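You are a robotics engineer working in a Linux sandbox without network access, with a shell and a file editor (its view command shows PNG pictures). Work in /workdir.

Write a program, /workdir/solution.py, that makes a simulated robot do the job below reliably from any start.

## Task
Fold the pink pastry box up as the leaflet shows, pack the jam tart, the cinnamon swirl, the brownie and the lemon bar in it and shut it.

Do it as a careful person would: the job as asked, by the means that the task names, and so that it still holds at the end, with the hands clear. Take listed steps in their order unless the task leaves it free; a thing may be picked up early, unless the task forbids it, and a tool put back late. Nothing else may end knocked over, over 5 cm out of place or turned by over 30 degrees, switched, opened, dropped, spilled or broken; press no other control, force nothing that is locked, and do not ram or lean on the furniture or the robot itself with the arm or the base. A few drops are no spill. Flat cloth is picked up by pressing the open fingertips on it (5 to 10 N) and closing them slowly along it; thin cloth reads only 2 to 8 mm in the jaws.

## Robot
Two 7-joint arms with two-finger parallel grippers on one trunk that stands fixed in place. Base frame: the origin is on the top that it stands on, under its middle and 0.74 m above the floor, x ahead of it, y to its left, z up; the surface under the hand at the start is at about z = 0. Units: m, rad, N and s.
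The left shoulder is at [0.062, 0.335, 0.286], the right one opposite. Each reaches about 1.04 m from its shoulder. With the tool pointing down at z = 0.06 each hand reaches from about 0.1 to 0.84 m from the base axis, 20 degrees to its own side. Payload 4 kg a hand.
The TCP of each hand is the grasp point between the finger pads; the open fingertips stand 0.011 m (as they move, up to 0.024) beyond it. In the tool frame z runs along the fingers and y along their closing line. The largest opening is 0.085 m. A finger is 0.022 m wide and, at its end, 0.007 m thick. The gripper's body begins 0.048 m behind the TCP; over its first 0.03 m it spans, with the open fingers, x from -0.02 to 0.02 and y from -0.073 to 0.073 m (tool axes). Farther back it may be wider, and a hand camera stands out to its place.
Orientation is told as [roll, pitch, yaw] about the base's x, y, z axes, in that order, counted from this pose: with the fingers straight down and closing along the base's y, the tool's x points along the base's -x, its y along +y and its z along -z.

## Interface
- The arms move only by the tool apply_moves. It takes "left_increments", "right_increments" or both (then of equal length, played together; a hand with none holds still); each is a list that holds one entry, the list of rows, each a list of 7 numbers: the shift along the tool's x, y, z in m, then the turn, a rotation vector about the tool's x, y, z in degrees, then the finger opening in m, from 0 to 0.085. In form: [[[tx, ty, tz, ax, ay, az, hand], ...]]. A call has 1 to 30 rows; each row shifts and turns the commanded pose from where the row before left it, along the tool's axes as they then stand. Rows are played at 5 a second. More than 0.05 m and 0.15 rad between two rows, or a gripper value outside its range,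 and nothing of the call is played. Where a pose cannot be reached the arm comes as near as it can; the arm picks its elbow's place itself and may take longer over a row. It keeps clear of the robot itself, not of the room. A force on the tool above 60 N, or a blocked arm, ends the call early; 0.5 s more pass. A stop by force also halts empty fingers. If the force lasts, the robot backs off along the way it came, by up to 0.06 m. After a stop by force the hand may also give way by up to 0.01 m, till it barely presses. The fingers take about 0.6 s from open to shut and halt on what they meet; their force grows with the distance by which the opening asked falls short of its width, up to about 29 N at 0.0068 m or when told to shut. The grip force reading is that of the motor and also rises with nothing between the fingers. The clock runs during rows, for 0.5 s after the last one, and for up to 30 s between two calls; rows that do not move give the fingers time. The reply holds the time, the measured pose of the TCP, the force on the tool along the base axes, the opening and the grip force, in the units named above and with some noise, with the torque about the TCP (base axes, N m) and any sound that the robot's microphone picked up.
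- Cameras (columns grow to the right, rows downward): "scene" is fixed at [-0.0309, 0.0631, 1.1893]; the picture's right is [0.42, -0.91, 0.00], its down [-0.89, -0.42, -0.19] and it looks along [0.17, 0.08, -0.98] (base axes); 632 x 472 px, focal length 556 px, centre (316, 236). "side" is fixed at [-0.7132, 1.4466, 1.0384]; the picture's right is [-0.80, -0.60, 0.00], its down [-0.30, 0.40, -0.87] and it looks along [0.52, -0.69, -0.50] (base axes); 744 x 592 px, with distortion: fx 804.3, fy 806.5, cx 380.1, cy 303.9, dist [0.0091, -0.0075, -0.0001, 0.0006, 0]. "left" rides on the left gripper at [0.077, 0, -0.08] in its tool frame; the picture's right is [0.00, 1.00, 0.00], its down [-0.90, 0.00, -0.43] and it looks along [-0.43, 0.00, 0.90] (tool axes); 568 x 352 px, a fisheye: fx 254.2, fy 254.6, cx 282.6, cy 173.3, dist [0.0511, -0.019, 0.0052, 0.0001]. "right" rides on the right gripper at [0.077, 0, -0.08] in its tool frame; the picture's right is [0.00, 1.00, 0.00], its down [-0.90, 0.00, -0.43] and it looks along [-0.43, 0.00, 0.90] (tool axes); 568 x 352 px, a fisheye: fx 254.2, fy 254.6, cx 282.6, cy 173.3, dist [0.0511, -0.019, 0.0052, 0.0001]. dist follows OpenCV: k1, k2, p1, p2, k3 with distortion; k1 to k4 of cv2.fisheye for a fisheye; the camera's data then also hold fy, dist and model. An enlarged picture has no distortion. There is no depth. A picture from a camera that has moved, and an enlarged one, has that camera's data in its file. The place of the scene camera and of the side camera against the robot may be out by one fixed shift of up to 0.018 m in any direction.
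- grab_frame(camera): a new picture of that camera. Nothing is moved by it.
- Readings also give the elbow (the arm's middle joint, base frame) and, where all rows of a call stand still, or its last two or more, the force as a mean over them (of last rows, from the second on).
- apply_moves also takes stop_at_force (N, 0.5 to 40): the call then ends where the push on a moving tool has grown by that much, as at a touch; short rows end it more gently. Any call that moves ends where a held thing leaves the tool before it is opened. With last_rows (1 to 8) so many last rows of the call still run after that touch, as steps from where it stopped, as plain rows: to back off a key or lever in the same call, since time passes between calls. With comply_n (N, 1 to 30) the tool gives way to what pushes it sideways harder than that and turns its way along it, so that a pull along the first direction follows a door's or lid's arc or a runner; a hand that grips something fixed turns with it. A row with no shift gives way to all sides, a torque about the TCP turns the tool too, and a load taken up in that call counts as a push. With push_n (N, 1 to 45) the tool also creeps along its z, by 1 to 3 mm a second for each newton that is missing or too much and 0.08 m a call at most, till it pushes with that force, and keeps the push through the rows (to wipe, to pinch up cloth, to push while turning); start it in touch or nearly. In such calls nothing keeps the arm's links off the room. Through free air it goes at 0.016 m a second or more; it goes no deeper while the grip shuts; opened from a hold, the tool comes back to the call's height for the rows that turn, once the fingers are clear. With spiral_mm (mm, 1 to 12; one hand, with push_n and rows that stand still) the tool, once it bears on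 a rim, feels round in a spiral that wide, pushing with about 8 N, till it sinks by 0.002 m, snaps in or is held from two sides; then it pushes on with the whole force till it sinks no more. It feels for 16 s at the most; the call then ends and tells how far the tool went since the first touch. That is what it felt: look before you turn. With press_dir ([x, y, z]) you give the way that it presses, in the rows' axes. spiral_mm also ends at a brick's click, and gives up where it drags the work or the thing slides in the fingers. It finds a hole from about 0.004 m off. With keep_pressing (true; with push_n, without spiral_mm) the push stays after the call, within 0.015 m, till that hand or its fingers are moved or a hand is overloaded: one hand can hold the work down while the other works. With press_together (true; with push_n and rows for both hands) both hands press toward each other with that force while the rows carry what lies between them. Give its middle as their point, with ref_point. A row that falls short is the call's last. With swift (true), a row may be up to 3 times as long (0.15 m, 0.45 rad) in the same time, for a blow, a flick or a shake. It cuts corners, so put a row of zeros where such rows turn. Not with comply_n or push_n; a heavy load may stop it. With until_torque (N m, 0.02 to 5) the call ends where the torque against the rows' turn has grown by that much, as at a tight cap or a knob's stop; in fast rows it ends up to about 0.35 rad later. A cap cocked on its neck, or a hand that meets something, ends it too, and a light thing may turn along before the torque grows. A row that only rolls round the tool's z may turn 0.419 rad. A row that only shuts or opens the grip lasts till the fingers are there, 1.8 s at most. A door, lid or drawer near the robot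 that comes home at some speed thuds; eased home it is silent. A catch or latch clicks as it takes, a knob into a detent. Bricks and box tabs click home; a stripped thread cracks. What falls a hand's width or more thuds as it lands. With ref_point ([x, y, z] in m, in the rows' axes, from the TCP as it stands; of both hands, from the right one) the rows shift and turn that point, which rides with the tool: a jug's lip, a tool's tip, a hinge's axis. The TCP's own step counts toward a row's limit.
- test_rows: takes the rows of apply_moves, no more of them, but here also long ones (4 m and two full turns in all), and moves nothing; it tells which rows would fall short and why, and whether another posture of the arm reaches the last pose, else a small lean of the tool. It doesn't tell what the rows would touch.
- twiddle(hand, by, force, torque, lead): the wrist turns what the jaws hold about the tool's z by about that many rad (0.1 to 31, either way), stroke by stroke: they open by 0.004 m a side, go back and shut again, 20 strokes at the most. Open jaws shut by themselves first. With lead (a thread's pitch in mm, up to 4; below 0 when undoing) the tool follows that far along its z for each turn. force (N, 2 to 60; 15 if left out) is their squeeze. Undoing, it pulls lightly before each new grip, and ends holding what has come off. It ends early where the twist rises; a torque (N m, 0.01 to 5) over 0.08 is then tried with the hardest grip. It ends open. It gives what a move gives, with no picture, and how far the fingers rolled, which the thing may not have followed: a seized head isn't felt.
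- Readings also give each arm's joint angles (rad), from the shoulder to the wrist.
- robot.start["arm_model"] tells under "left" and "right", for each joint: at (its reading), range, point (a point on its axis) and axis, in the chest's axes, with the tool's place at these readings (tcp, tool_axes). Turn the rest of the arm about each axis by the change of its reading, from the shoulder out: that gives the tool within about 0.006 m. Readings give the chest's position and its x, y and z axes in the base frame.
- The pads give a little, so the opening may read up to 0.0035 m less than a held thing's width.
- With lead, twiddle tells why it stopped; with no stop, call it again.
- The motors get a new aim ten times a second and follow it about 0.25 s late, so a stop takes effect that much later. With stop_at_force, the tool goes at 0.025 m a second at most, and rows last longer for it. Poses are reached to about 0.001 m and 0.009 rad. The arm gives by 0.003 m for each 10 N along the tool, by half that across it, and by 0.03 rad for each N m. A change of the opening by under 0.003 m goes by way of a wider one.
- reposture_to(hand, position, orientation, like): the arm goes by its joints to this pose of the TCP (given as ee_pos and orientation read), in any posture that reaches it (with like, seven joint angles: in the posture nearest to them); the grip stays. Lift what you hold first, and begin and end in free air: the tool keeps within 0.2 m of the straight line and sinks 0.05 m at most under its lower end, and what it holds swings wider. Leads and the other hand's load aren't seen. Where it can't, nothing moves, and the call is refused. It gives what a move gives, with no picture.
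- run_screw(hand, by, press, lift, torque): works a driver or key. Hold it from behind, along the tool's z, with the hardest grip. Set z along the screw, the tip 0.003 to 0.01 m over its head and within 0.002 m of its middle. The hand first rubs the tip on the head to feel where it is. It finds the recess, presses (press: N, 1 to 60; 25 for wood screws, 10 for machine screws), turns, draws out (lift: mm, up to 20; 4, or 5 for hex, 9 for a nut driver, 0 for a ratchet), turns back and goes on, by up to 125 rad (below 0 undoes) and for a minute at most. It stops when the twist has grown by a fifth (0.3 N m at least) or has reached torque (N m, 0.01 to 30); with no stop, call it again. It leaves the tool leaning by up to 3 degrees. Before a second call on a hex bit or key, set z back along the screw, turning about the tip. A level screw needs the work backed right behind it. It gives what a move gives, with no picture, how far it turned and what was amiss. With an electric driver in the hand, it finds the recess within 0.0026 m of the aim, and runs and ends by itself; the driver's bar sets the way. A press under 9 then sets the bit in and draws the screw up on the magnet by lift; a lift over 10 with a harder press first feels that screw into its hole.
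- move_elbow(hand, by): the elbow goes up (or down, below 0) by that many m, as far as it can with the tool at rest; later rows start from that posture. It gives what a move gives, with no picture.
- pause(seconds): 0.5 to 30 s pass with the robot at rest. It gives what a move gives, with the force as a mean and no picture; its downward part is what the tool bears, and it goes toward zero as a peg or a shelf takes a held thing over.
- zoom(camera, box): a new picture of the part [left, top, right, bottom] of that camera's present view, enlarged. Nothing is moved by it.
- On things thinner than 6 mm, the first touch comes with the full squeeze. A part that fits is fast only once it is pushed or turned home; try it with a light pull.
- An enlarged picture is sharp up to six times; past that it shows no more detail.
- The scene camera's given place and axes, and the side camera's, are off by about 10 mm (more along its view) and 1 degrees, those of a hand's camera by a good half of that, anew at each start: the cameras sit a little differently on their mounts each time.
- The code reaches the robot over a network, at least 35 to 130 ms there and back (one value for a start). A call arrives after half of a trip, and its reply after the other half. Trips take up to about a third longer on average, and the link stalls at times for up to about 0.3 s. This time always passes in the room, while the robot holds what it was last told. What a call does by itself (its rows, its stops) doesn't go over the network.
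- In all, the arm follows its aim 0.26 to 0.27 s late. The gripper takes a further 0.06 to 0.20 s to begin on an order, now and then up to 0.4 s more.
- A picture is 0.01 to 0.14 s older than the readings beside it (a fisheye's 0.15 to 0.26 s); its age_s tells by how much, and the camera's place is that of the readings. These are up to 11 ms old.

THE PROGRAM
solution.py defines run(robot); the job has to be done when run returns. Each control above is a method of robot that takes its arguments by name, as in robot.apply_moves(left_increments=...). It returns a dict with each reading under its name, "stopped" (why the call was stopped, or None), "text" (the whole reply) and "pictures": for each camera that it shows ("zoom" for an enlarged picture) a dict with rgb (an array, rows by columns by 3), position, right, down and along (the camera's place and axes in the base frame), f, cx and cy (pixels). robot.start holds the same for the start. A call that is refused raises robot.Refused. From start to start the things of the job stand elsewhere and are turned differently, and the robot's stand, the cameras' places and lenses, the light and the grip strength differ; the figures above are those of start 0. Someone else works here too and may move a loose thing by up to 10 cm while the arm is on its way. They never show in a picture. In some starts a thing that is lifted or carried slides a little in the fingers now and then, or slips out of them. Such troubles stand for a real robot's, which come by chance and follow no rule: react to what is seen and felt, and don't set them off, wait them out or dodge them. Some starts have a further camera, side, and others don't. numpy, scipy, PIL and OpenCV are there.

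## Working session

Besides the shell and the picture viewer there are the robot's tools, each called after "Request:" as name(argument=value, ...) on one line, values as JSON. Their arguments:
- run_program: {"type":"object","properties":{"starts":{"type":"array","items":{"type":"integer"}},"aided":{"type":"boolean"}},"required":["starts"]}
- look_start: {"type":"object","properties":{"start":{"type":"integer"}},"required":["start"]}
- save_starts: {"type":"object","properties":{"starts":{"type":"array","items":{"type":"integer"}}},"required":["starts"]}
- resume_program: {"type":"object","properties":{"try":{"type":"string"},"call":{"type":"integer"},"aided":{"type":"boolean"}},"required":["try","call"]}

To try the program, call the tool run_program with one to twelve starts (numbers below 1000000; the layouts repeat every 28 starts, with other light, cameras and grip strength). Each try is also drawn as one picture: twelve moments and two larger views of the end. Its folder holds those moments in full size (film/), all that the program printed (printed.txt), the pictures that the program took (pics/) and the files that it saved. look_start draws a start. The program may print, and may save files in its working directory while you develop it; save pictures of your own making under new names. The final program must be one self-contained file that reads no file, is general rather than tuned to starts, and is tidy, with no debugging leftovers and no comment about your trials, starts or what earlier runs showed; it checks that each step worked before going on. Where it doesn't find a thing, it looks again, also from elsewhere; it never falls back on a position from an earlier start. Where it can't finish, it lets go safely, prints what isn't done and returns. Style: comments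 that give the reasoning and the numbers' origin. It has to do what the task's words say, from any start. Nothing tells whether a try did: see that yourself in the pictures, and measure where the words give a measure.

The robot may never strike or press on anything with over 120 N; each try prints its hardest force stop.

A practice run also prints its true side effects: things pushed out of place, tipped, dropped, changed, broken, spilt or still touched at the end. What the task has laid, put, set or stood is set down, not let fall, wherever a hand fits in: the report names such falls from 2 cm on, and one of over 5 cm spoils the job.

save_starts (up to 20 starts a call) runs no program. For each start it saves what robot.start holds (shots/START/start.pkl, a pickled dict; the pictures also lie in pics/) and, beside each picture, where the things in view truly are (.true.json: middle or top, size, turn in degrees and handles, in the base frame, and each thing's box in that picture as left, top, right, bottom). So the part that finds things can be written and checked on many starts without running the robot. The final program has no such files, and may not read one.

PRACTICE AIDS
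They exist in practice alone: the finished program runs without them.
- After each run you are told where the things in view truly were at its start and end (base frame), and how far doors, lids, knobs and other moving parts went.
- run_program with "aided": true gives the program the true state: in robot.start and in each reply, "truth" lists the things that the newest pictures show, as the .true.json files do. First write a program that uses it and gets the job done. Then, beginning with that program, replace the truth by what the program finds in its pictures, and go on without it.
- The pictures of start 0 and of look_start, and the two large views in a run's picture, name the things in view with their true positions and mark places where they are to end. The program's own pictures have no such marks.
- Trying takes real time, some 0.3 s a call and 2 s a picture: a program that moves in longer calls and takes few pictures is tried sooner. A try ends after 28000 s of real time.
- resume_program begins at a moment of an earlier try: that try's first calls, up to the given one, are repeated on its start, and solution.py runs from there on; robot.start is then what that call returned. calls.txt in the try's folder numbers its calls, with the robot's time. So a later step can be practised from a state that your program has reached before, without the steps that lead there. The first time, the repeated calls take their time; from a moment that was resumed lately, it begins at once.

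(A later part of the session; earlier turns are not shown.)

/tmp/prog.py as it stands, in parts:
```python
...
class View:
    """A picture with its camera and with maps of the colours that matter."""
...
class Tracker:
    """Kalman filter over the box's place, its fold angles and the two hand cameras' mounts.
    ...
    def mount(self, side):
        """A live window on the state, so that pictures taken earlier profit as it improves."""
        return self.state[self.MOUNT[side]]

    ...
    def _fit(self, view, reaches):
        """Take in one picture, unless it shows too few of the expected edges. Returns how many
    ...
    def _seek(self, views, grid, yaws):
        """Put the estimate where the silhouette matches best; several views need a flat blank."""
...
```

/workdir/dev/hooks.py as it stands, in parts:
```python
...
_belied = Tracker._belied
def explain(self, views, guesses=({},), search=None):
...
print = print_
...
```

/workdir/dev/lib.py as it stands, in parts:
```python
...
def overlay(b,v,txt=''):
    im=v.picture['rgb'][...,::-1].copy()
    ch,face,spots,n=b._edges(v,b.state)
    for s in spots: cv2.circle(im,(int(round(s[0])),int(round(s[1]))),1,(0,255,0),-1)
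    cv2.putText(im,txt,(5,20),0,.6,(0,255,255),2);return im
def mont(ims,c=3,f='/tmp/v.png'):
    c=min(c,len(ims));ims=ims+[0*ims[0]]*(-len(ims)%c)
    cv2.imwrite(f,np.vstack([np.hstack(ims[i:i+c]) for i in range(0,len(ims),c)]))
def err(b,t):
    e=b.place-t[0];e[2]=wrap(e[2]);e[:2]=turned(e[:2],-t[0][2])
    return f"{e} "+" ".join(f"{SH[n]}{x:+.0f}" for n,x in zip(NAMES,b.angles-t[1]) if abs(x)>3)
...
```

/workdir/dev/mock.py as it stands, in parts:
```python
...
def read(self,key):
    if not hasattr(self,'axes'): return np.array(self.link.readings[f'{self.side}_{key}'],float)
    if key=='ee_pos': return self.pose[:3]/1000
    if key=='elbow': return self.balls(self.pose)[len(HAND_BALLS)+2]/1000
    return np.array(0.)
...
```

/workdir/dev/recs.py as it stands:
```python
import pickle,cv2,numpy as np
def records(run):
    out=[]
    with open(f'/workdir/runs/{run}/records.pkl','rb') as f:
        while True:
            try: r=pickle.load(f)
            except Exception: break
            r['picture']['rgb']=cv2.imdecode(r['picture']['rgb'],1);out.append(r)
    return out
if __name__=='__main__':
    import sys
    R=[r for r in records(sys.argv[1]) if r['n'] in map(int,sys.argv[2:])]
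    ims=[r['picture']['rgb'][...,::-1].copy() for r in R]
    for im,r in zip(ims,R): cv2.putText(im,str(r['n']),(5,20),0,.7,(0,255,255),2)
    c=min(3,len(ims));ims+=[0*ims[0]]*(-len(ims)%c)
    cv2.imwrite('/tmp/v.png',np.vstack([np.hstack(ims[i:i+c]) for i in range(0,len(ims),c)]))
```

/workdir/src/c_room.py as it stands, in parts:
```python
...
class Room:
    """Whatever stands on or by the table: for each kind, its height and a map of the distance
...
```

```bash
cd /workdir && cat src/f_folds.py
```

```text
# ---------------------------------------------------------------------------- the folds

def peak_for(rest):
    """Card springs back: bent to an angle for some seconds, it rests at 0.65 of it less 8.5."""
    return (rest + 8.5) / 0.65


def holds_at(*spots):
    """Ways to stand a fingertip on one of the spots of the card."""
    return [fingertip((*spot, CARD), face, lean)[None]
            for spot in spots for lean in (0, 12, -12, 22, -22) for face in range(0, 360, 45)]


class Fold:
    """A job for two hands, told in the box frame. The holder's fingertip pins the box as one of
    holds has it, in line with the worker's push, or the blank would spin. Each of paths is one
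    way for the worker. result has the angles to expect; the first is checked against least,
    by a camera above the spot vantage, from where the panel stands out against the table."""

    HOLD_FORCE = 15   # with friction of 0.4 to 0.5 on both faces, this bears the worker's 5 N twice over
    REHEARSED = 30    # so many poses of the path are tested beforehand, with the holder in place

    def __init__(self, holds, paths, result, least, vantage):
        self.holds, self.paths, self.result, self.least, self.vantage = holds, paths, result, least, vantage
        self.panel = next(iter(result))

    def options(self, job):
        """Both hands hover, the holder sinks, the worker sinks, works and rises, the holder rises.
        Holds are left out in which the hand would touch the worker or a wall that stands."""
        angles, height = job.box.angles, job.hover_height()
        walls = border_points((0, 0, 0), changed(angles, [INDEX["back wall"], INDEX["lid"]], 0))
        walls = walls[walls[:, 2] > 20]
        angles[INDEX[self.panel]] = max(angles[INDEX[self.panel]], 25)
        for path in self.paths:
            first, last = changed(path[[0, -1]], Z, height)
            work, holds = np.array([first, first, *path, last, last]), []
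            few = np.r_[0, 1, np.linspace(2, len(path) + 1, 7).round().astype(int), -2, -1]
            for hold in self.holds:
                run = hold[np.minimum(np.arange(-2, len(work) - 2).clip(0), len(hold) - 1)]
                run[[0, -1], Z] = height
                balls = hand_balls(run)
                to_walls = (length(balls[1, :, None] - walls) - RADII[HAND, None]).min(initial=np.inf)
                gap = min(gap_between(balls, hand_balls(work)).min(), to_walls if len(hold) == 1 else np.inf)
                if gap > 0:
                    holds.append((5 * max(0, 10 - gap) + 8 * max(0, abs(hold[0, LEAN]) - 12), run[few]))
            for arm in job.arms:
                yield Option(arm, work[few], holds, angles, 0, (self, path))

    def outcomes(self, box):
        """What may come of a try, in steps from the result back to how the box is now."""
        return [{name: angle + share * (box.angle(name) - angle) for name, angle in self.result.items()}
                for share in np.linspace(0, 1, 6)]

    def done(self, job):
        return job.box.angle(self.panel) >= self.least

    def try_harder(self, box):
        """Called when the fold has fallen short of least."""


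class PushUp(Fold):
    """Lift a flat panel's edge by friction, then push the panel up and over with the shut fingers."""

    def __init__(self, holds, hinge, out, radius, result, least, dwell=8):
        self.hinge, self.out, self.radius, self.dwell = np.array(hinge, float), out, radius, dwell
        super().__init__(holds, [], result, least, self.hinge - 70 * heading(out))
        self.plan(peak_for(result[self.panel]))

    def at(self, away, height):
        return front_edge((*(self.hinge + away * heading(self.out)), height), self.out + 180)

    def plan(self, peak):
        self.peak, r = min(peak, 165), self.radius
        arc = [self.at(*(0.74 * r * heading(a) + (0, CARD / 2) + CARD / 2 * heading(a - 90)))
               for a in np.linspace(50, self.peak, 9)]
        self.forth = [self.at(r + 7, 5), self.at(0.87 * r, 5), self.at(0.66 * r, 0.33 * r), *arc]
        self.back = [*arc[-2:2:-1], self.at(r + 7, 0.7 * r)]
        path = np.array(self.forth + self.back)
        self.paths = [path, flipped(path)]

    def try_harder(self, box):
        if box.angle(self.panel) > 0.7 * self.least:
            self.plan(self.peak + (self.result[self.panel] - box.angle(self.panel)) / 0.65)

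    def lying(self, box):
        # From 15 degrees on, the edge slides up the finger's face by itself.
        return box.angle(self.panel) < 15

    def lift_edge(self, job, worker, start):
        """Stand beside the edge, press on it with 5 N and take it along an arc to 55 degrees,
        from where it springs back to about 25."""
        out = np.append(heading(self.out + job.box.place[2]), 0)
        worker.touch_down(0)
        edge = job.in_base(self.at(self.radius, 0))
        for _ in range(3):
            beyond = (worker.pose - edge)[:3] @ out
            if not worker.feel(-out * (beyond + 9), 5):
                raise Trouble(f"the edge of the {self.panel} is not where it was seen")
            if (worker.pose - edge)[:3] @ out < 3:
                break
        worker.play([worker.pose] * 3, push=-5 * out)
        for first, last in ((0, 15), (15, 35), (35, 55)):
            # Rows of 1.6 mm let the push keep up. The first push is level, lest it lift off.
            job.swing(worker, out, self.radius, first, last, -5, 1.6, (first + last) / 2 if first else 0)
        job.move(worker, [changed(start, Z, start[Z] + 0.8 * self.radius)], step=15, settle=True)

    def perform(self, job, holder, worker, path):
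        job.descend(worker, path[0])
        if self.lying(job.box):
            self.lift_edge(job, worker, path[0])
            job.move(worker, path[:1], step=15)
        job.move(worker, path[1:len(self.forth)], step=8, guard=14)
        job.link.wait(self.dwell)
        job.move(worker, path[len(self.forth):], step=15)


class RaiseFront(PushUp):
    """The front wall is three panels in a row, which all bend as their far edge is pushed up.
    The path brings the wall to 73 and its top to 62 degrees; both spring back to about 37."""

    def __init__(self):
        super().__init__(holds_at((0, 55)), (0, -124), -90, 55,
                         {"front wall": 38, "wall top": 36, "inner wall": 5}, 25, dwell=10)

    def plan(self, peak):
        way = [(-186, 5), (-170, 6), (-155, 30), (-135, 52), (-110, 66), (-85, 74), (-60, 78), (-45, 75)]
        self.peak, self.forth = peak, [front_edge((0, v, z), 90) for v, z in way]
        self.back = [front_edge((0, v, 78), 90) for v in (-80, -150)]
        path = np.array(self.forth + self.back)
        self.paths = [path, flipped(path)]

    def lying(self, box):
        return box.angle("front wall") + box.angle("wall top") < 15


class RollFront(Fold):
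    """With open fingers, stand the front wall up, take the inner wall over the ears and down, and
    squeeze it home. A hard squeeze would hold its two tabs up by friction; light ones, each with
    a stroke downward, work them into their slots. A push on the wall's top then clicks them in."""

    # v of the inner and of the outer finger, and the height of their ends. The way in depends on
    # how the front stands: just raised, sprung back from an earlier try, or upright but loose.
    RAISED = [(-135, -195, 65), (-92, -152, 76), (-52, -112, 77), (-36, -100, 68), (-34, -98, 52), (-34, -98, 44)]
    SPRUNG = [(-46, -116, 33), (-26, -94, 42), (-12, -80, 48), (-2, -69, 49), (-34, -69, 47)]
    OVER = [(-34, -70, 44), (-36, -69, 28), (-42, -69, 17)]
    SQUEEZE = [(-48, -68.5, 18), (-64, -68.5, 18), (-64, -68.5, 13), (-48, -68.5, 13)]

    def __init__(self):
        result = {"front wall": 90, "wall top": 88, "inner wall": 91, "right side": 89.5, "left side": 89.5,
                  "right front ear": 90, "left front ear": 90}
        super().__init__(holds_at((0, 55)), [], result, 80, (0, -20))
        self.clicked = False

    @staticmethod
    def straddle(way, face):
        return np.array([fingertip((0, (inner + outer) / 2, z), face, grip=inner - outer) for inner, outer, z in way])

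    def options(self, job):
        bent = job.box.angle("wall top") + job.box.angle("inner wall")
        way = (self.RAISED + self.OVER if bent < 75 else self.SPRUNG + self.OVER if bent < 160 else [])
        self.paths = [self.straddle(way + self.SQUEEZE, face) for face in (0, 180)]
        return super().options(job)

    def perform(self, job, holder, worker, path):
        clicks, face = job.link.clicks, path[0, YAW]
        squeeze, top = self.straddle(self.SQUEEZE, face), fingertip((0, -64.5, WALL + 12), face)
        job.descend(worker, path[0])
        for pose in path[1:-len(squeeze)]:
            job.move(worker, [pose], step=6, guard=25)
        for _ in range(3):
            for pose in [*squeeze] * 3:
                job.move(worker, [pose], step=2, settle=True)
            job.move(worker, [changed(top, GRIP, squeeze[0, GRIP])], settle=True)
            worker.set_jaws(0)
            worker.feel(-14 * UP, 3)
            worker.press(15)
            self.clicked = job.link.clicks > clicks
            if self.clicked:
                return
            if worker.tip()[2] < WALL - 2:
                break
            job.move(worker, [top, changed(top, GRIP, squeeze[0, GRIP])], settle=True)
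            job.move(worker, squeeze[:1], step=5, guard=10)
        raise Trouble("the tabs have not clicked")

    def outcomes(self, box):
        sprung = ((89, 75, 105), (44, 30, 5), (48, 42, 28), (45, 52, 48), (50, 52, 65))
        return [self.result] + [{**dict.fromkeys(self.result, 85), **dict(zip(self.result, a))} for a in sprung]

    def done(self, job):
        if self.clicked:
            job.box.expect_angles(self.result, 0.7)   # locked, all of these are rigid
        return self.clicked


class FoldEar(Fold):
    """Sweep an ear round its upright crease. sign is +1 on the right, end +1 at the back. At the
    front the side is not locked yet and would give way to a high push, so there the hand turns
    with the ear, leans back and touches with its very tip, low down. At the back the fingers
    reach in only so far that their joints pass over the ear, and may face any way."""

    def __init__(self, sign, end):
        self.sign, self.end = sign, end
        name = f"{'right' if sign > 0 else 'left'} {'back' if end > 0 else 'front'} ear"
        spots = [(-45, 50), (-25, 50)] if end < 0 else [(-45, 10), (-45, -12), (-22, -25)]
        super().__init__(holds_at(*np.multiply(spots, (sign, 1))), [], {name: 86}, 74, (35 * sign, 40 * end))
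        self.plan(peak_for(86))

    def at(self, angle, face, outside=0):
        sense = self.sign * self.end
        along = 90 * self.end + sense * angle
        push = along + 90 * sense
        spot = (81 * self.sign, 64.5 * self.end) + 38 * heading(along) - (1 + outside) * heading(push)
        if face is None:
            return front_edge((*spot, 12), push, 12)
        girth = abs(heading(push - face)) @ (FINGER_HALF_WIDTH, 13)   # the shut fingers are 22 by 26
        return fingertip((*(spot - girth * heading(push)), 26), face)

    def plan(self, peak):
        self.peak, self.paths = min(peak, 155), []
        for face in [None] if self.end < 0 else range(0, 180, 45):
            sweep = [self.at(angle, face) for angle in np.linspace(0, self.peak, 21)]
            path = np.array([self.at(0, face, 22), *sweep, *sweep[-2:6:-1]])
            self.paths += [path, flipped(path)]

    def try_harder(self, box):
        if box.angle(self.panel) > 0.7 * self.least:
            self.plan(self.peak + 8)

    def perform(self, job, holder, worker, path):
        job.descend(worker, path[0])
        job.move(worker, path[1:22], step=6, guard=16)
        job.link.wait(8)
        job.move(worker, path[22:], step=15)


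class RaiseBack(Fold):
    """Take the raised flap between the fingers and swing lid and back wall up as one, pulling
    3 N outward so that the crease between them stays straight. That crease must stay stiff
    until the end, or the lid folds instead of lifting the wall. The lid is then laid back, for
    its wings are folded lying and the box is packed from above."""

    RADIUS = 181   # from the back crease to the flap's

    def __init__(self):
        arc = [(67, 44) + self.RADIUS * heading(a) for a in (30, 60, 90, 45, 0)]
        way = [(260, 24, 60), (256, 30, 40), (249, 42, 12), (248.5, 44, 0)] + [(v, z, 0) for v, z in arc]
        paths = [np.array([(0, v, z, face, 0, grip) for v, z, grip in way], float) for face in (0, 180)]
        super().__init__(holds_at((0, -30), (-25, -25), (25, -25)), paths,
                         {"back wall": 15, "flap": 38}, 0, (0, 130))
        self.swung = False

    def perform(self, job, holder, worker, path):
        job.descend(worker, path[0])
        job.move(worker, path[1:4], step=3)
        worker.set_jaws(0)
        if not 0.9 < worker.jaws() < 5:
            raise Trouble("the flap is not between the fingers")
        out = np.append(heading(90 + job.box.place[2]), 0)
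        for first in range(0, 90, 15):
            job.swing(worker, out, self.RADIUS, first, first + 15, 3, 8, first + 7.5)
        job.link.wait(3)
        self.swung = worker.jaws() > 0.9
        for first in range(90, 0, -15):
            job.swing(worker, out, self.RADIUS, first, first - 15, 3, 8, first - 7.5)
        worker.set_jaws(40)

    def done(self, job):
        return self.swung


class Shut(Fold):
    """The worker gets behind the lid and swings it up and over, while the holder stands on the
    front wall. The holder then bends the flap in past that wall, and the lid is pressed home.
    The flap, sprung outward, keeps it shut by rubbing on the wall."""

    HOLD_FORCE, REHEARSED = 12, 9
    # Angles of back wall and lid, how far below the lid's end the finger is, and its lean.
    RISE = [(16, 4, 38, 15), (24, 6, 32, 15), (35, 8, 26, 15), (48, 10, 22, 15), (62, 10, 24, 15),
            (76, 10, 30, 15), (88, 10, 37, 14)]

    def __init__(self):
        rise = [(67, 0) + WALL * heading(wall) + 127 * heading(wall + lid) - below * heading(90 - lean)
                for wall, lid, below, lean in self.RISE]
        self.rise = [front_edge((0, 268, 12), -90, 12), front_edge((0, 244, 12), -90, 15)]
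        self.rise += [front_edge((0, *spot), -90, way[3]) for spot, way in zip(rise, self.RISE)]
        path = np.array(self.rise + [self.on_lid(45, 90), self.on_lid(62, 50), self.on_lid(95, 60)])
        hold = np.array([self.at_front(-62, WALL + CARD)] * len(self.rise) + [self.at_front(-105, 66)])
        super().__init__([hold], [path], {"lid": 92, "back wall": 88, "flap": 87}, 85, (0, -40))

    @staticmethod
    def at_front(v, z):
        return front_edge((0, v, z), 90, 12)

    @staticmethod
    def on_lid(angle, radius):
        spot = (67, WALL + 1.5) + radius * heading(90 + angle) + CARD / 2 * heading(angle)
        return front_edge((0, *spot), -90, 14)

    def perform(self, job, holder, worker, path):
        job.descend(worker, path[0])
        job.move(worker, path[1:2], step=5)
        job.move(worker, self.rise[2:], step=8, guard=16)
        job.move(worker, [self.on_lid(a, 90) for a in (15, 30, 38)], step=4, guard=16)
        job.move(holder, [self.at_front(-64, 62), self.at_front(-105, 66)], settle=True)
        job.move(worker, [self.on_lid(*spot) for spot in ((45, 90), (52, 85), (58, 70), (62, 50))], step=4)
        job.move(holder, [self.at_front(*spot) for spot in ((-85, 66), (-75, 62), (-65, 59), (-57, 58))], step=3)
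        job.move(worker, [self.on_lid(a, 50) for a in range(66, 83, 4)], step=2)
        job.move(holder, [self.at_front(-75, 62), self.at_front(-105, 80)])
        job.move(worker, [self.on_lid(86, 60)], step=3)
        worker.play(worker.line([job.in_base(self.on_lid(95, 60))], 2), stop_at_force=8)
        job.link.wait(4)


def leaflet_steps():
    """The leaflet's steps 2 to 8, each a set of folds that may be done in any order."""
    def side(sign, name):
        result = {f"{name} side": 87, f"{name} front ear": -4, f"{name} back ear": -4}
        return PushUp(holds_at((-58 * sign, 0), (-42 * sign, 0)), (81 * sign, 0), 90 - 90 * sign, 54, result, 78)

    def wing(sign, name):
        return PushUp(holds_at((-55 * sign, 190), (-42 * sign, 190)), (77.6 * sign, 200), 90 - 90 * sign, 45.4, {f"{name} wing": 90}, 83)

    hands = ((1, "right"), (-1, "left"))
    # The flap is first bent just enough to serve as a handle. Later it is left short of square,
    # since its spring is what holds the lid shut.
    handle = PushUp(holds_at((0, 160)), (0, 248), 90, 46, {"flap": 45}, 30, dwell=3)
    flap = PushUp(holds_at((0, 140)), (0, 248), 90, 46, {"flap": 68}, 61)
    return [("put up the sides", [side(*hand) for hand in hands]),
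            ("fold in the front ears", [FoldEar(sign, -1) for sign, _ in hands]),
            ("raise the front wall", [RaiseFront()]),
            ("lock the inner wall", [RollFront()]),
            ("fold in the back ears", [FoldEar(sign, 1) for sign, _ in hands]),
            ("get hold of the lid", [handle]),
            ("raise the back wall", [RaiseBack()]),
            ("fold the lid's wings", [wing(*hand) for hand in hands]),
            ("fold the lid's flap", [flap])]
```

```bash
cd /workdir && cat src/g_job.py; cat dev/hooks.py
```

```text
# ---------------------------------------------------------------------------- the job

class Job:
    TRIES = 6
    # Overlapping views of the table in the arms' reach, from opposed yaws so that they also
    # calibrate the cameras. The first two draw the hands back from the wall, not yet mapped.
    SURVEY = [("right", 280, -330, 70), ("left", 260, 110, 10), ("right", 400, -230, 180),
              ("right", 280, -420, 290), ("left", 400, 100, 180), ("left", 300, 150, 270)]

    def __init__(self, robot):
        self.link = Link(robot)
        self.arms = [Arm(self.link, side) for side in SHOULDERS]
        self.room, self.box = Room(), Tracker()
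        self.planner = Planner(self.room, self.box, self.arms)
        self.hover_height = self.planner.hover_height
        self.pastries = order_of_packing()
        self.doubt = [{}]     # the fold angles that the box may have since it was last inspected
        self.laden = None     # the arm that holds a pastry, and the pose in which it took it

    # -- moving the hands

    def in_base(self, poses):
        return in_base(poses, self.box.place)

    def move(self, arm, poses, **how):
        arm.go(*self.in_base(poses), **how)

    def hover(self, pose):
        """The pose, in the base frame, above a pose of the box frame."""
        return changed(self.in_base(pose), Z, self.hover_height())

    def descend(self, arm, pose):
        """Come down on a pose of the box frame, feeling the way from where the walls end."""
        pose = self.in_base(pose)
        arm.go(changed(pose, Z, max(pose[Z] + 15, 95)), settle=True)
        arm.go(pose, step=5, guard=10)

    def swing(self, arm, out, radius, first, last, force, step, force_angle):
        """Go on along an arc whose radius has risen from out by first degrees, pushing along it."""
        def spoke(angle):
            return np.array([out, UP]).T @ heading(angle)

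        angles = np.linspace(first, last, int(np.radians(abs(last - first)) * radius / step) + 2)
        path = [arm.pose + np.append(radius * (spoke(a) - spoke(first)), np.zeros(3)) for a in angles[1:]]
        if not arm.play(path, push=force * spoke(force_angle)):
            raise Trouble(f"the {arm.side} hand was stopped on its arc")

    def travel(self, arm, goal, make_room=True):
        other = self.planner.other(arm)
        crowded = make_room and gap_between(arm.balls(goal), other.present_balls()) < 25
        route = None if crowded else self.planner.hand_route(arm, goal)
        if route is None and make_room:
            self.park(other)
            route = self.planner.hand_route(arm, goal)
        if route is None:
            raise OutOfReach(f"the {arm.side} hand has no clear way")
        arm.go(*route, settle=True)

    def park(self, arm):
        """Put a hand up and out to its own side, where the other arm never needs to be."""
        aside = np.array([240, 120 * np.sign(arm.shoulder[1])])
        yaw = bearing(aside) + np.clip(arm.roll(arm.pose), 60, 300)
        self.travel(arm, np.array([*(arm.shoulder[:2] + aside), HIGH, yaw, 0, arm.pose[GRIP]]), make_room=False)

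    def set_down(self, arm, pose):
        """Lower the pastry in the hand until it stands, which it should at pose, and let it go.
        It may have slid down in the fingers by up to 9 mm; anything higher is an obstacle."""
        arm.go(changed(pose, Z, max(pose[Z] + 15, 95)), settle=True)
        arm.go(pose + np.append(12 * UP, np.zeros(3)), step=5, guard=6)
        for _ in range(2):
            arm.feel(UP * (pose[Z] - 2 - arm.pose[Z]), 2.5)
        arm.set_jaws(min(85, arm.jaws() + 6))
        self.laden = None
        arm.rise(self.hover_height())

    def let_go(self):
        """Get both hands off the box, whatever they were doing; a pastry is put back first."""
        if self.laden and self.laden[0].jaws() > self.laden[1][GRIP] + 1.5:
            arm, take = self.laden
            with contextlib.suppress(Trouble):
                arm.rise(self.hover_height())
                self.travel(arm, changed(take, Z, self.hover_height()))
                self.set_down(arm, take)
            if self.laden:
                arm.feel(UP * (take[Z] - SLATE_TOP - arm.pose[Z]), 4)
        self.laden = None
        for arm in self.arms:
            with contextlib.suppress(Trouble):
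                if arm.jaws() > 0.9 and arm.read("gripper_force") > 3:
                    arm.set_jaws(min(85, arm.jaws() + 20))
        for arm in sorted(self.arms, key=lambda arm: -arm.pose[Z]):
            with contextlib.suppress(Trouble):
                arm.rise(max(self.hover_height(), arm.pose[Z] + 50 * (arm.pose[Z] < 250)))
        self.box.expect_angles({"base": 0}, 0.01)

    # -- looking

    def view(self, arm):
        picture = self.link.call("grab_frame", camera=arm.side)["pictures"][arm.side]
        return View(picture, arm.side, self.box.mount(arm.side), laden=self.laden is not None)

    def views_of(self, spot, target, height):
        """Pictures from above spot, for as long as they are asked for: first from height, then
        from higher up and from other sides."""
        used = []
        for height in (height, HIGH, HIGH, HIGH):
            arm, pose = self.planner.viewpoint(spot, target, height, used)
            self.travel(arm, pose)
            used.append(pose[YAW])
            yield self.view(arm)

    def survey(self):
        """Map the table, and find the blank, the slate and the pastries."""
        for arm in self.arms:
            arm.rise(Room.CLUTTER_HEIGHT + 50)
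        views = []
        for side, x, y, yaw in self.SURVEY:
            arm = self.arms[list(SHOULDERS).index(side)]
            self.travel(arm, np.array([x, y, HIGH, yaw, 0, 0.0]))
            views.append(self.view(arm))
        if not self.box.explain(views, search=(Room.GRID, np.arange(-180, 180, 4))):
            raise Trouble("the blank is not in sight")
        self.room.learn(views, [placed(piece.corners, self.box.place) for piece in PIECES])
        for pastry in self.pastries:
            pastry.locate(views, self.room.slate, 100, SLATE_TOP, cell=2)

    def look(self, *arms):
        """Measure the box again from where the hands are. Returns how far it has moved."""
        before = self.box.place
        if not self.box.explain([self.view(arm) for arm in arms]):
            raise Trouble("the box is not as it was")
        return length((self.box.place - before)[:2])

    def found_in(self, view):
        """Whether a picture shows the box as it may be, in its place or else somewhere near."""
        x, y, yaw = self.box.place
        near = (Map((x - 420, y - 420), (x + 420, y + 420), 4), yaw + np.arange(-60, 61, 4))
        return any(self.box.explain([view], self.doubt, search) for search in (None, near))

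    def inspect(self, vantage=(0, 40), panel="base"):
        """Find out where the box is and how far it is folded."""
        self.box.expect_place(self.box.place, 3)
        spot, target = (placed(point, self.box.place) for point in (vantage, PIECES[INDEX[panel]].corners[:2].mean(0)))
        if not any(map(self.found_in, self.views_of(spot, target, self.hover_height() + 30))):
            raise Trouble("the box is not in sight")
        self.doubt = [{}]

    # -- moving the box

    def drag(self, route):
        arm, (start, end), pinned = self.planner.stroke(route)
        self.travel(arm, changed(start, Z, HOVER))
        arm.go(start + np.append(12 * UP, np.zeros(3)), settle=True)
        arm.touch_down(CARD)
        # The finger grips the card a little better than the table does, by about 0.15 of the
        # push. Under the slate that margin has to be 3 N.
        force = 24 if pinned else 12
        arm.press(force, keep=True)
        shift = changed(end - start, Z, 0)
        arm.play(arm.line([arm.pose + shift], 4 if pinned else 8), push=-force * UP)
        arm.rise(HOVER + 50)
        self.box.expect_place(self.box.place + np.append(0.8 * shift[:2], 0), 12)
        if not self.found_in(self.view(arm)):
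            self.inspect()

    def carry(self, route):
        arm, grip, places = self.planner.leg(route)
        other = self.planner.other(arm)
        if gap_between(arm.balls(in_base(grip, places)), other.present_balls()).min() < 40:
            self.park(other)
        self.travel(arm, self.hover(grip))
        if self.look(arm) > 10:
            return
        self.descend(arm, grip)
        arm.set_jaws(0)
        if not 0.9 < arm.jaws() < 9:
            raise Trouble("no wall is between the fingers")
        places = np.vstack([places[:1], (places[:-2] + places[1:-1] + places[2:]) / 3, places[-1:]])
        arm.go(*in_base(changed(grip, GRIP, 0), places[1:]), step=20, settle=True)
        arm.set_jaws(grip[GRIP])
        arm.rise(self.hover_height())
        self.box.expect_place(places[-1], 3)
        self.look(arm)

    def bring_box(self, options):
        """Slide the box to a place where one of the options can be done, and return that one
        with its run of holds."""
        for _ in range(14):
            option, holds, route = self.planner.choose(options)
            if len(route) == 1:
                return option, holds
            (self.carry if self.planner.grips() else self.drag)(route)
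        raise Trouble("the box does not follow the hand")

    # -- the steps

    def pin(self, holder, hold, force):
        """Stand the holder's fingertip on the card, and leave it pressing."""
        self.descend(holder, hold + np.append(5 * UP, np.zeros(3)))
        for _ in range(2):
            holder.press(force, keep=True)
            if abs(holder.pose[Z] - hold[Z]) < 3:
                break
        else:
            raise Trouble("the holder has not landed where it should")
        if hold[Y] > PANELS["lid"][1][0][1]:
            self.box.expect_angles({"base": self.box.angle("back wall")}, 2)
        # The push can drag the box along by 2 or 3 mm.
        self.box.expect_place(self.box.place, 2)

    def fold(self, folds):
        """Try one of the folds, and take it off the list if it has come out well."""
        if not any(fold.done(self) for fold in folds):
            option, holds = self.bring_box([option for fold in folds for option in fold.options(self)])
            worker, holder, hold = option.arm, self.planner.other(option.arm), holds[1]
            fold, path = option.tag
            self.travel(holder, self.hover(hold))
            if gap_between(worker.balls(self.hover(path[0])), holder.present_balls()) < 0:
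                raise OutOfReach("the hands are in each other's way")
            self.travel(worker, self.hover(path[0]), make_room=False)
            if self.look(worker, holder) > 12:
                return
            self.pin(holder, hold, fold.HOLD_FORCE)
            if self.look(worker, holder) > 8:
                raise Trouble("the box has slid under the holder")
            worker.rehearse(self.in_base(path[:fold.REHEARSED]))
            self.doubt = fold.outcomes(self.box)
            fold.perform(self, holder, worker, path)
            self.box.expect_angles(fold.result, 5)
            for arm in (worker, holder):
                arm.rise(self.hover_height())
            self.box.expect_angles({"base": 0}, 0.01)
            self.inspect(fold.vantage, fold.panel)
            if not fold.done(self):
                fold.try_harder(self.box)
                raise Trouble(f"the {fold.panel} stands at only {self.box.angle(fold.panel):.0f} degrees")
        folds[:] = [fold for fold in folds if not fold.done(self)]

    def grasps(self, pastry):
        """The best grasp for each arm and lean, each with the pose that sets the pastry down. A
        hand must lean to reach what lies close to its shoulder, and keeps that lean throughout."""
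        faces = np.arange(0, 360, 20) if pastry.round else pastry.place[2] + np.array([0, 180])
        for arm, lean in itertools.product(self.arms, (0, 7, -7, 14, -14)):
            # The fingers' ends stop at half the pastry's height.
            takes = np.array([fingertip((*pastry.place[:2], pastry.foot + 9), face, lean, pastry.width) for face in faces])
            slack = arm.slack(arm.wound(takes[:, None]), self.room, over_slate=True)[:, 0]
            costs = strain(slack, self.planner.COMFORT) + 3 * abs(lean)
            for turn in ((0, 180) if lean == 0 else (0,) if lean > 0 else (180,)):
                put = fingertip((*pastry.slot[:2], CARD + 9), pastry.slot[2] + turn, lean, pastry.width)
                if np.isfinite(costs.min()):
                    poses = self.planner.from_above(put)
                    yield Option(arm, poses, [(0, None)], self.box.angles, costs.min(), takes[costs.argmin()])

    def find_pastry(self, pastry):
        spot = self.room.slate if pastry.place is None else pastry.place
        for view in self.views_of(spot, spot, 260):
            if pastry.locate([view], spot, 200, SLATE_TOP, cell=2):
                return
        raise Trouble(f"the {pastry.name} is not in sight")

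    def pick(self, pastry, arm, take):
        """Pick a pastry up, about as planned in take."""
        # Asking for 4 mm less than its width squeezes it with 6 to 11 N.
        wide, tight = pastry.width + 22, pastry.width - 4
        self.travel(arm, changed(changed(take, Z, self.hover_height()), GRIP, wide))
        planned, pastry.seen = pastry.place, False
        if not pastry.locate([self.view(arm)], planned, 25, pastry.foot):
            raise Trouble(f"the {pastry.name} is not where it was")
        pastry.seen = False
        take[:2] += (pastry.place - planned)[:2]
        if not pastry.round:
            take[YAW] += wrap(2 * (pastry.place - planned)[2]) / 2
        take[GRIP] = wide
        arm.go(take + np.append(25 * UP, np.zeros(3)), settle=True)
        arm.go(take, step=5, guard=8)
        arm.set_jaws(tight)
        arm.go(arm.pose, settle=True)
        if abs(arm.jaws() - pastry.width) > 3:
            raise Trouble(f"the {pastry.name} is not between the fingers")
        self.laden = (arm, arm.pose)
        arm.rise(self.hover_height())

    def pack(self, pastries):
        """Put the first of the pastries in its slot, and take it off the list."""
        pastry = pastries[0]
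        if not pastry.seen:
            self.find_pastry(pastry)
        option, _ = self.bring_box(list(self.grasps(pastry)))
        arm, put = option.arm, changed(option.poses[0], GRIP, pastry.width - 4)
        self.pick(pastry, arm, option.tag)
        self.travel(arm, self.hover(put))
        if abs(arm.jaws() - pastry.width) > 2.5:
            raise Trouble(f"the {pastry.name} has slipped out")
        if self.look(arm) > 10:
            raise Trouble("the box has been moved")
        self.set_down(arm, self.in_base(put))
        self.box.expect_place(self.box.place, 2)
        view = self.view(arm)
        self.box.explain([view])
        pastry.locate([view], placed(pastry.slot, self.box.place), 30, CARD)
        pastries.remove(pastry)

    def attempt(self, what, step, items):
        """Call step until it has worked off all the items, each within so many tries."""
        self.planner.failed.clear()
        failures, lost = 0, False
        while items:
            try:
                if lost:
                    self.inspect()
                count, lost = len(items), False
                step(items)
                failures *= len(items) == count
            except Trouble as trouble:
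                failures, lost = failures + 1, True
                print(f"While trying to {what}: {trouble}.")
                self.let_go()
                if failures == self.TRIES:
                    raise GiveUp from trouble
                if isinstance(trouble, OutOfReach) or failures > 2:
                    self.planner.failed.append(self.box.place)

    def run(self):
        steps = [(what, self.fold, folds) for what, folds in leaflet_steps()]
        steps += [("pack the pastries", self.pack, list(self.pastries)), ("shut the lid", self.fold, [Shut()])]
        try:
            self.survey()
            while steps:
                self.attempt(*steps[0])
                steps.pop(0)
            print("The box is folded, packed and shut.")
        except (GiveUp, Trouble):
            print("Not done: " + "; ".join(step[0] for step in steps) + ".")
        self.let_go()


def run(robot):
    Job(robot).run()


# ============================ development hooks (never part of the final program)
import pickle as _pk, time as _tm, traceback as _tb, os as _os
np.set_printoptions(precision=1, suppress=True, linewidth=220)
_LOG = open("log.txt", "w")
_T0 = _tm.time()
TRUTH = {}
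_print = print
FRESH = set()
_S = {"clock": 0, "n": 0}
_SHORT = dict(zip(NAMES, "b Rs Ls Rfe Lfe F T I Rbe Lbe B L Rw Lw Fl".split()))
_TN = {"right wing": "right lid wing", "left wing": "left lid wing", "flap": "lid flap"}
USE_TRUTH = globals().get("USE_TRUTH", False)
TRIES = globals().get("TRIES")
if TRIES:
    Job.TRIES = TRIES
STOP_AFTER = globals().get("STOP_AFTER")


def log(*a):
    _print(f"[{_S['clock']:.0f} #{_S['n']}]", *a, file=_LOG, flush=True)


def print_(*a, _p=print):
    log("PRINT", *a)


def _take(r):
    _S["clock"] = r.get("clock", _S["clock"])
    if r.get("truth"):
        FRESH.clear()
    for t in r.get("truth") or []:
        TRUTH[t["name"]] = t
        FRESH.add(t["name"])


def true_state():
    b = TRUTH.get("pink pastry box")
    if not b:
        return None
    ang = [b["tilt"]] + [TRUTH.get("pink pastry box " + _TN.get(n, n), {}).get("now", 0) for n in NAMES[1:]]
    return np.array([b["centre"][0] * 1000, b["centre"][1] * 1000, b["yaw"]]), np.array(ang, float)


def angs(a, skip=(0, 90)):
    return " ".join(f"{_SHORT[n]}={x:.0f}" for n, x in zip(NAMES, a) if min(abs(x - s) for s in skip) > 1.6)


_call = Link.call


_VER = open("verbose.txt", "w")
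_JOINTS = open("joints.pkl", "wb")


def call(self, control, **kw):
    r = _call(self, control, **kw)
    _S["n"] += 1
    _take(r)
    if control == "test_rows":
        if "every row" not in r["text"]:
            log("   TEST", r["text"][:400].replace("\n", " | "))
        return r
    for l in r.get("text", "").split("\n"):
        if any(w in l for w in ("out of reach", "passed its limit", "blocked", "left the", "slip", "heard")) and not l.startswith("truth"):
            log("   TXT", l[:230])
    job = _S.get("job")
    if control != "grab_frame" and job:
        t = true_state() or (job.box.place, job.box.angles)
        _pk.dump((_S["n"], {k: r[k] for k in r if k.startswith(("left_", "right_"))}), _JOINTS)
        _JOINTS.flush()
        for arm in job.arms:
            if f"{arm.side}_increments" in kw or kw.get("hand") == arm.side or (control == "pause" and arm is _S.get("last")):
                _S["last"] = arm
                ax = Rotation.from_euler("xyz", arm.read("orientation")).as_matrix() * [-1, 1, -1]
                tip = 1000 * arm.read("ee_pos") + ax[:, 2] * overhang(arm.jaws())
                _print(f"#{_S['n']} {_S['clock']:.0f}", _tb.extract_stack()[-4].name[:9], arm.side[0], local(tip, t[0]), "F", turned(arm.read("force"), -t[0][2]),
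                       f"g {arm.jaws():.1f}/{float(arm.read('gripper_force')):.0f}",
                       angs(t[1]) if t[1].round().tolist() != _S.get("ang") else "", "STOP" if r["stopped"] else "",
                       "|", (1000 * arm.read("ee_pos")).round().astype(int), "q", np.degrees(arm.read("joint angles")).round().astype(int), file=_VER, flush=True)
                _S["ang"] = t[1].round().tolist()
    for name, t in TRUTH.items():
        if name in FRESH and ("pink" not in name or name == "pink pastry box") and "centre" in t:
            c, old = np.array(t["centre"]) * 1000, _S.get("pos " + name)
            held = job and (job.laden or (name == "pink pastry box" and any(f.name in ("carry", "drag") for f in _tb.extract_stack()[-8:])))
            if old is not None and length((c - old)[:2]) > 8 and not held:
                log("   MOVED", name, old, "->", c, t.get("yaw"), t.get("tilt"))
            _S["pos " + name] = c
    return r


Link.call = call
_view = Job.view
RECORDS = open("records.pkl", "wb")


def view(self, arm):
    v = _view(self, arm)
    p = dict(v.picture)
    p["rgb"] = cv2.imencode(".png", np.asarray(p["rgb"]))[1]
    _pk.dump(dict(picture=p, side=arm.side, state=self.box.state.copy(), cover=self.box.cover.copy(), loose=self.box.loose.copy(), laden=v.laden, doubt=self.doubt,
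                  truth=true_state(), things={k: TRUTH[k] for k in TRUTH if "pink" not in k}, n=_S["n"], tag=_S.get("tag"), pose=arm.pose.copy(),
                  caller=[f.name for f in _tb.extract_stack()[-6:-1]]), RECORDS)
    RECORDS.flush()
    return v


Job.view = view
_explain = Tracker.explain
_belied = Tracker._belied


def explain(self, views, guesses=({},), search=None):
    r = _explain(self, views, guesses, search)
    t = true_state()
    head = "  " + ("look" if len(guesses) == 1 else "INSPECT") + ("-search" if search else "") + " " + "".join(v.side[0] for v in views)
    bel = [round(float(_belied(self, v))) for v in views]
    head += ("" if r else " FAILED") + (f" bel {bel}" if max(bel) > 3 else "")
    if t is None:
        log(head, self.place, angs(self.angles))
        return r
    e = self.place - t[0]
    e[2] = wrap(e[2])
    e[:2] = turned(e[:2], -t[0][2])
    d = self.angles - t[1]
    fresh = ["pink pastry box " + _TN.get(n, n) in FRESH for n in NAMES]
    log(head, "err", e, ("| " + angs(t[1])) if len(guesses) > 1 else "", "|", " ".join(f"{_SHORT[n]}{x:+.0f}" for n, x, f in zip(NAMES, d, fresh) if abs(x) > 4 and f))
    return r


Tracker.explain = explain


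def _wrap_log(cls, name, show):
    old = getattr(cls, name)

    def new(self, *a, **k):
        t = _tm.process_time()
        r = old(self, *a, **k)
        log(show(self, a, r), f"({_tm.process_time() - t:.1f}s)")
        return r
    setattr(cls, name, new)


def _opt(self, a, r):
    o, h, route = r
    tag = o.tag[0].panel if isinstance(o.tag, tuple) else f"take {o.tag}"
    _S["tag"] = tag
    return f"choose {tag} {o.arm.side[0]} {o.poses[1][3:5]} hold {None if h is None else h[1][[0, 1, 3, 4]]} {route[0]} -> {route[-1] if len(route) > 1 else 'stay'}"


_wrap_log(Planner, "choose", _opt)
_wrap_log(Planner, "leg", lambda s, a, r: f" leg {r[0].side[0]} {r[1][[0, 1, 3]]} {len(r[2])}/{len(a[0])}")
_wrap_log(Job, "survey", lambda s, a, r: f"survey {s.box.place} slate {s.room.slate} {[p.place for p in s.pastries]}")
_survey = Job.survey


RESUME = globals().get("RESUME")   # (run folder, call, first step)


def survey(self):
    _S["job"] = self
    if RESUME:
        d = _pk.load(open(f"/workdir/runs/{RESUME[0]}/room.pkl", "rb"))
        self.room.obstacles, self.room.slate = d["obstacles"], d["slate"]
        self.room.set_clutter(d["obstacles"]["clutter"][0] < 0)
        _pk.dump(d, open("room.pkl", "wb"))
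        for p, q in zip(self.pastries, d["pastries"]):
            p.place, p.seen = q, q is not None
        with open(f"/workdir/runs/{RESUME[0]}/records.pkl", "rb") as f, contextlib.suppress(EOFError):
            while True:
                r = _pk.load(f)
                if r["n"] > RESUME[1]:
                    break
                self.box.state[:], self.box.cover, rec = r["state"], r["cover"], r
        t = rec["truth"]
        if t:
            for n, x in zip(NAMES, t[1]):
                TRUTH.setdefault("pink pastry box " + _TN.get(n, n), {"now": x})
            t = true_state() or t
            self.box.expect_place(t[0], 1)
            self.box.expect_angles({n: x for n, x in zip(NAMES[1:], t[1][1:]) if abs(x) > 2}, 2)
            if t[1][INDEX["inner wall"]] > 85:
                self.box.expect_angles(RollFront().result, 0.7)
        _S["skip"] = True
        _S["n"] = RESUME[1]
        return
    _survey(self)
    _pk.dump(dict(obstacles={k: (v[0].astype("f4"), v[1]) for k, v in self.room.obstacles.items()}, slate=self.room.slate, box=self.box.place,
                  pastries=[p.place for p in self.pastries], truth=dict(TRUTH), poses=[a.pose for a in self.arms]), open("room.pkl", "wb"))
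    if STOP_AFTER == "survey":
        raise GiveUp


Job.survey = survey
_locate = Pastry.locate


def locate(self, *a, **k):
    r = _locate(self, *a, **k)
    t = TRUTH.get(self.name)
    if t:
        tp = np.array([t["centre"][0] * 1000, t["centre"][1] * 1000, t["yaw"]])
        e = None if self.place is None else np.append((self.place - tp)[:2], 0 if self.round else wrap(2 * (self.place - tp)[2]) / 2)
        log("  locate", self.name, r, "err", e, "true", tp, t["centre"][2], t["tilt"])
    else:
        log("  locate", self.name, r, self.place)
    return r


Pastry.locate = locate
_attempt = Job.attempt


def attempt(self, what, *a):
    if _S.get("skip") and RESUME[2] not in what:
        return
    _S["skip"] = False
    log("==", what, f"real {_tm.time() - _T0:.0f}")
    _attempt(self, what, *a)
    if STOP_AFTER and STOP_AFTER in what:
        raise GiveUp


Job.attempt = attempt
print = print_


def run(robot):
    _take(robot.start)
    try:
        job = Job(robot)
        job.run()
    except Exception:
        log(_tb.format_exc())
        return
    log("END", f"real {_tm.time() - _T0:.0f}")
    t = true_state()
    if t:
        log(angs(t[1]), {p.name: (local(np.array(TRUTH[p.name]["centre"]) * 1000, t[0]).round().tolist(), TRUTH[p.name]["tilt"]) for p in job.pastries})
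```

```bash
cd /workdir && cat dev/lib.py dev/build.sh; ls runs | tail -40
```

```text
import glob,sys,pickle,time
sys.path.insert(0,'/workdir/dev')
open('/tmp/prog.py','w').write("".join(open(f).read() for f in sorted(glob.glob('/workdir/src/?_*.py'))))
exec(compile(open('/tmp/prog.py').read(),'/tmp/prog.py','exec'))
np.set_printoptions(precision=1,suppress=True,linewidth=220)
from recs import records
SH=dict(zip(NAMES,"b Rs Ls Rfe Lfe F T I Rbe Lbe B L Rw Lw Fl".split()))
def angs(a,skip=(0,90)): return " ".join(f"{SH[n]}={x:.0f}" for n,x in zip(NAMES,a) if min(abs(x-s) for s in skip)>1.6)
def room_of(run):
    d=pickle.load(open(f'/workdir/runs/{run}/room.pkl','rb'));r=Room();r.obstacles,r.slate=d['obstacles'],d['slate'];return r
def tracker(r):
    b=Tracker();b.state[:]=r['state'];b.cover=r['cover'].copy();b.loose=r.get('loose',b.loose).copy()
    return b,View(r['picture'],r['side'],b.mount(r['side']),r.get('laden',False))
def overlay(b,v,txt=''):
    im=v.picture['rgb'][...,::-1].copy()
    ch,face,spots,n=b._edges(v,b.state)
    for s in spots: cv2.circle(im,(int(round(s[0])),int(round(s[1]))),1,(0,255,0),-1)
    cv2.putText(im,txt,(5,20),0,.6,(0,255,255),2);return im
def mont(ims,c=3,f='/tmp/v.png'):
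    c=min(c,len(ims));ims=ims+[0*ims[0]]*(-len(ims)%c)
    cv2.imwrite(f,np.vstack([np.hstack(ims[i:i+c]) for i in range(0,len(ims),c)]))
def err(b,t):
    e=b.place-t[0];e[2]=wrap(e[2]);e[:2]=turned(e[:2],-t[0][2])
    return f"{e} "+" ".join(f"{SH[n]}{x:+.0f}" for n,x in zip(NAMES,b.angles-t[1]) if abs(x)>3)
def ray(v,px):
    from scipy.optimize import least_squares
    eye,ax=v.pose();f=lambda a:v.pixel(eye+100*(np.array([a[0],a[1],1])@ax))-np.array(px)
    a=least_squares(f,[(px[0]-v.picture['cx'])/254,(px[1]-v.picture['cy'])/254]).x;d=np.array([a[0],a[1],1])@ax
    return eye,d/length(d)
def on_plane(v,px,p0=np.zeros(3),n=UP):
    e,d=ray(v,px);return e+d*((p0-e)@n)/(d@n)
#!/bin/bash
# build.sh final | build.sh "PYTHON SETTINGS"
cd /workdir
if [ "$1" = final ]; then cat src/?_*.py > solution.py; else (cat src/?_*.py; echo; echo "$1"; cat dev/hooks.py; [ -n "$2" ] && cat $2) > solution.py; fi
python3 -m py_compile solution.py && wc -l solution.py
017_start4
018_start4
019_start4
020_start4
021_start4
022_start4
023_start4
024_start4
025_start4
026_start4
027_start4
028_start4
029_start4
030_start4
031_start4
033_start0
033_start1
033_start2
033_start3
034_start1
034_start15
034_start25
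034_start3
034_start6
034_start9
035_start15
035_start6
035_start9
036_start0
036_start2
036_start4
036_start7
037_start4
038_start4
039_start4
040_start4
041_start4
042_start4
043_start4
044_start4
```

```bash
cd /workdir && cat > /tmp/t1.py <<'EOF'
exec(open('/workdir/dev/lib.py').read())
for run in ['036_start0','036_start2','036_start4','036_start7']:
    rs=records(run)[:6]
    b=Tracker()
    views=[View(r['picture'],r['side'],b.mount(r['side'])) for r in rs]
    t=time.time()
    ok=b.explain(views,search=(Room.GRID,np.arange(-180,180,4)))
    print(run,ok,err(b,rs[-1]['truth']),[round(b._belied(v)) for v in views],time.time()-t)
EOF
python3 /tmp/t1.py
```

```text
036_start0 True [-0.8  2.4 -0.4]  [0, 0, 0, 0, 0, 0] 5.773068904876709
036_start2 True [1.  0.6 0.3]  [0, 0, 0, 0, 0, 0] 5.843929290771484
036_start4 True [0.2 0.3 0.1]  [0, 0, 0, 0, 0, 0] 6.284954786300659
036_start7 False [261.8 -98.2 122. ]  [730, 893, 1169, 0, 1052, 1135] 5.844657897949219
```

```bash
cd /workdir && cat > /tmp/t1.py <<'EOF'
exec(open('/workdir/dev/lib.py').read())
for run in ['036_start7']:
    rs=records(run)[:6]
    print(len(rs),[r['pose'] for r in rs])
    b=Tracker()
    views=[View(r['picture'],r['side'],b.mount(r['side'])) for r in rs]
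    b._seek(views,Room.GRID,np.arange(-180,180,4))
    print(b.place,rs[-1]['truth'])
    for v in views:
        print(b._fit(v,(9,6,4,2.5,2)),b.place)
    print([round(b._belied(v)) for v in views])
    mont([overlay(b,v) for v in views])
EOF
python3 /tmp/t1.py; cat runs/036_start7/log.txt | head
```

```text
6 [array([ 280.1, -328.8,  380.2,   69.9,   -0. ,    0. ]), array([258.4, 111.2, 382. ,  10.2,  -0. ,   0. ]), array([ 398.2, -230.2,  378.2,  180. ,    0.2,    0. ]), array([ 281.1, -421. ,  382.4,  290.1,    0.4,    0. ]), array([400.7, 101.3, 378.4, 179.7,   0.2,   0. ]), array([298.2, 148.2, 379.8, 270.4,  -0.2,   0. ])]
[ 225.  170. -122.] (array([ 222.,  170., -122.]), array([ 0., -0., -0., -0., -0., -0.,  0.,  0.,  0.,  0., -0.,  0.,  0.,  0.,  0.]))
32.7747887422396 [ 226.3  169.2 -121.7]
108.042829869188 [ 227.1  172.2 -121.8]
92.10433586285818 [ 225.2  172.8 -122.1]
0 [ 225.2  172.8 -122.1]
105.70408122677952 [ 222.2  169.  -121.8]
117.76054974609423 [ 222.3  168.8 -121.8]
[0, 0, 0, 0, 0, 0]
```

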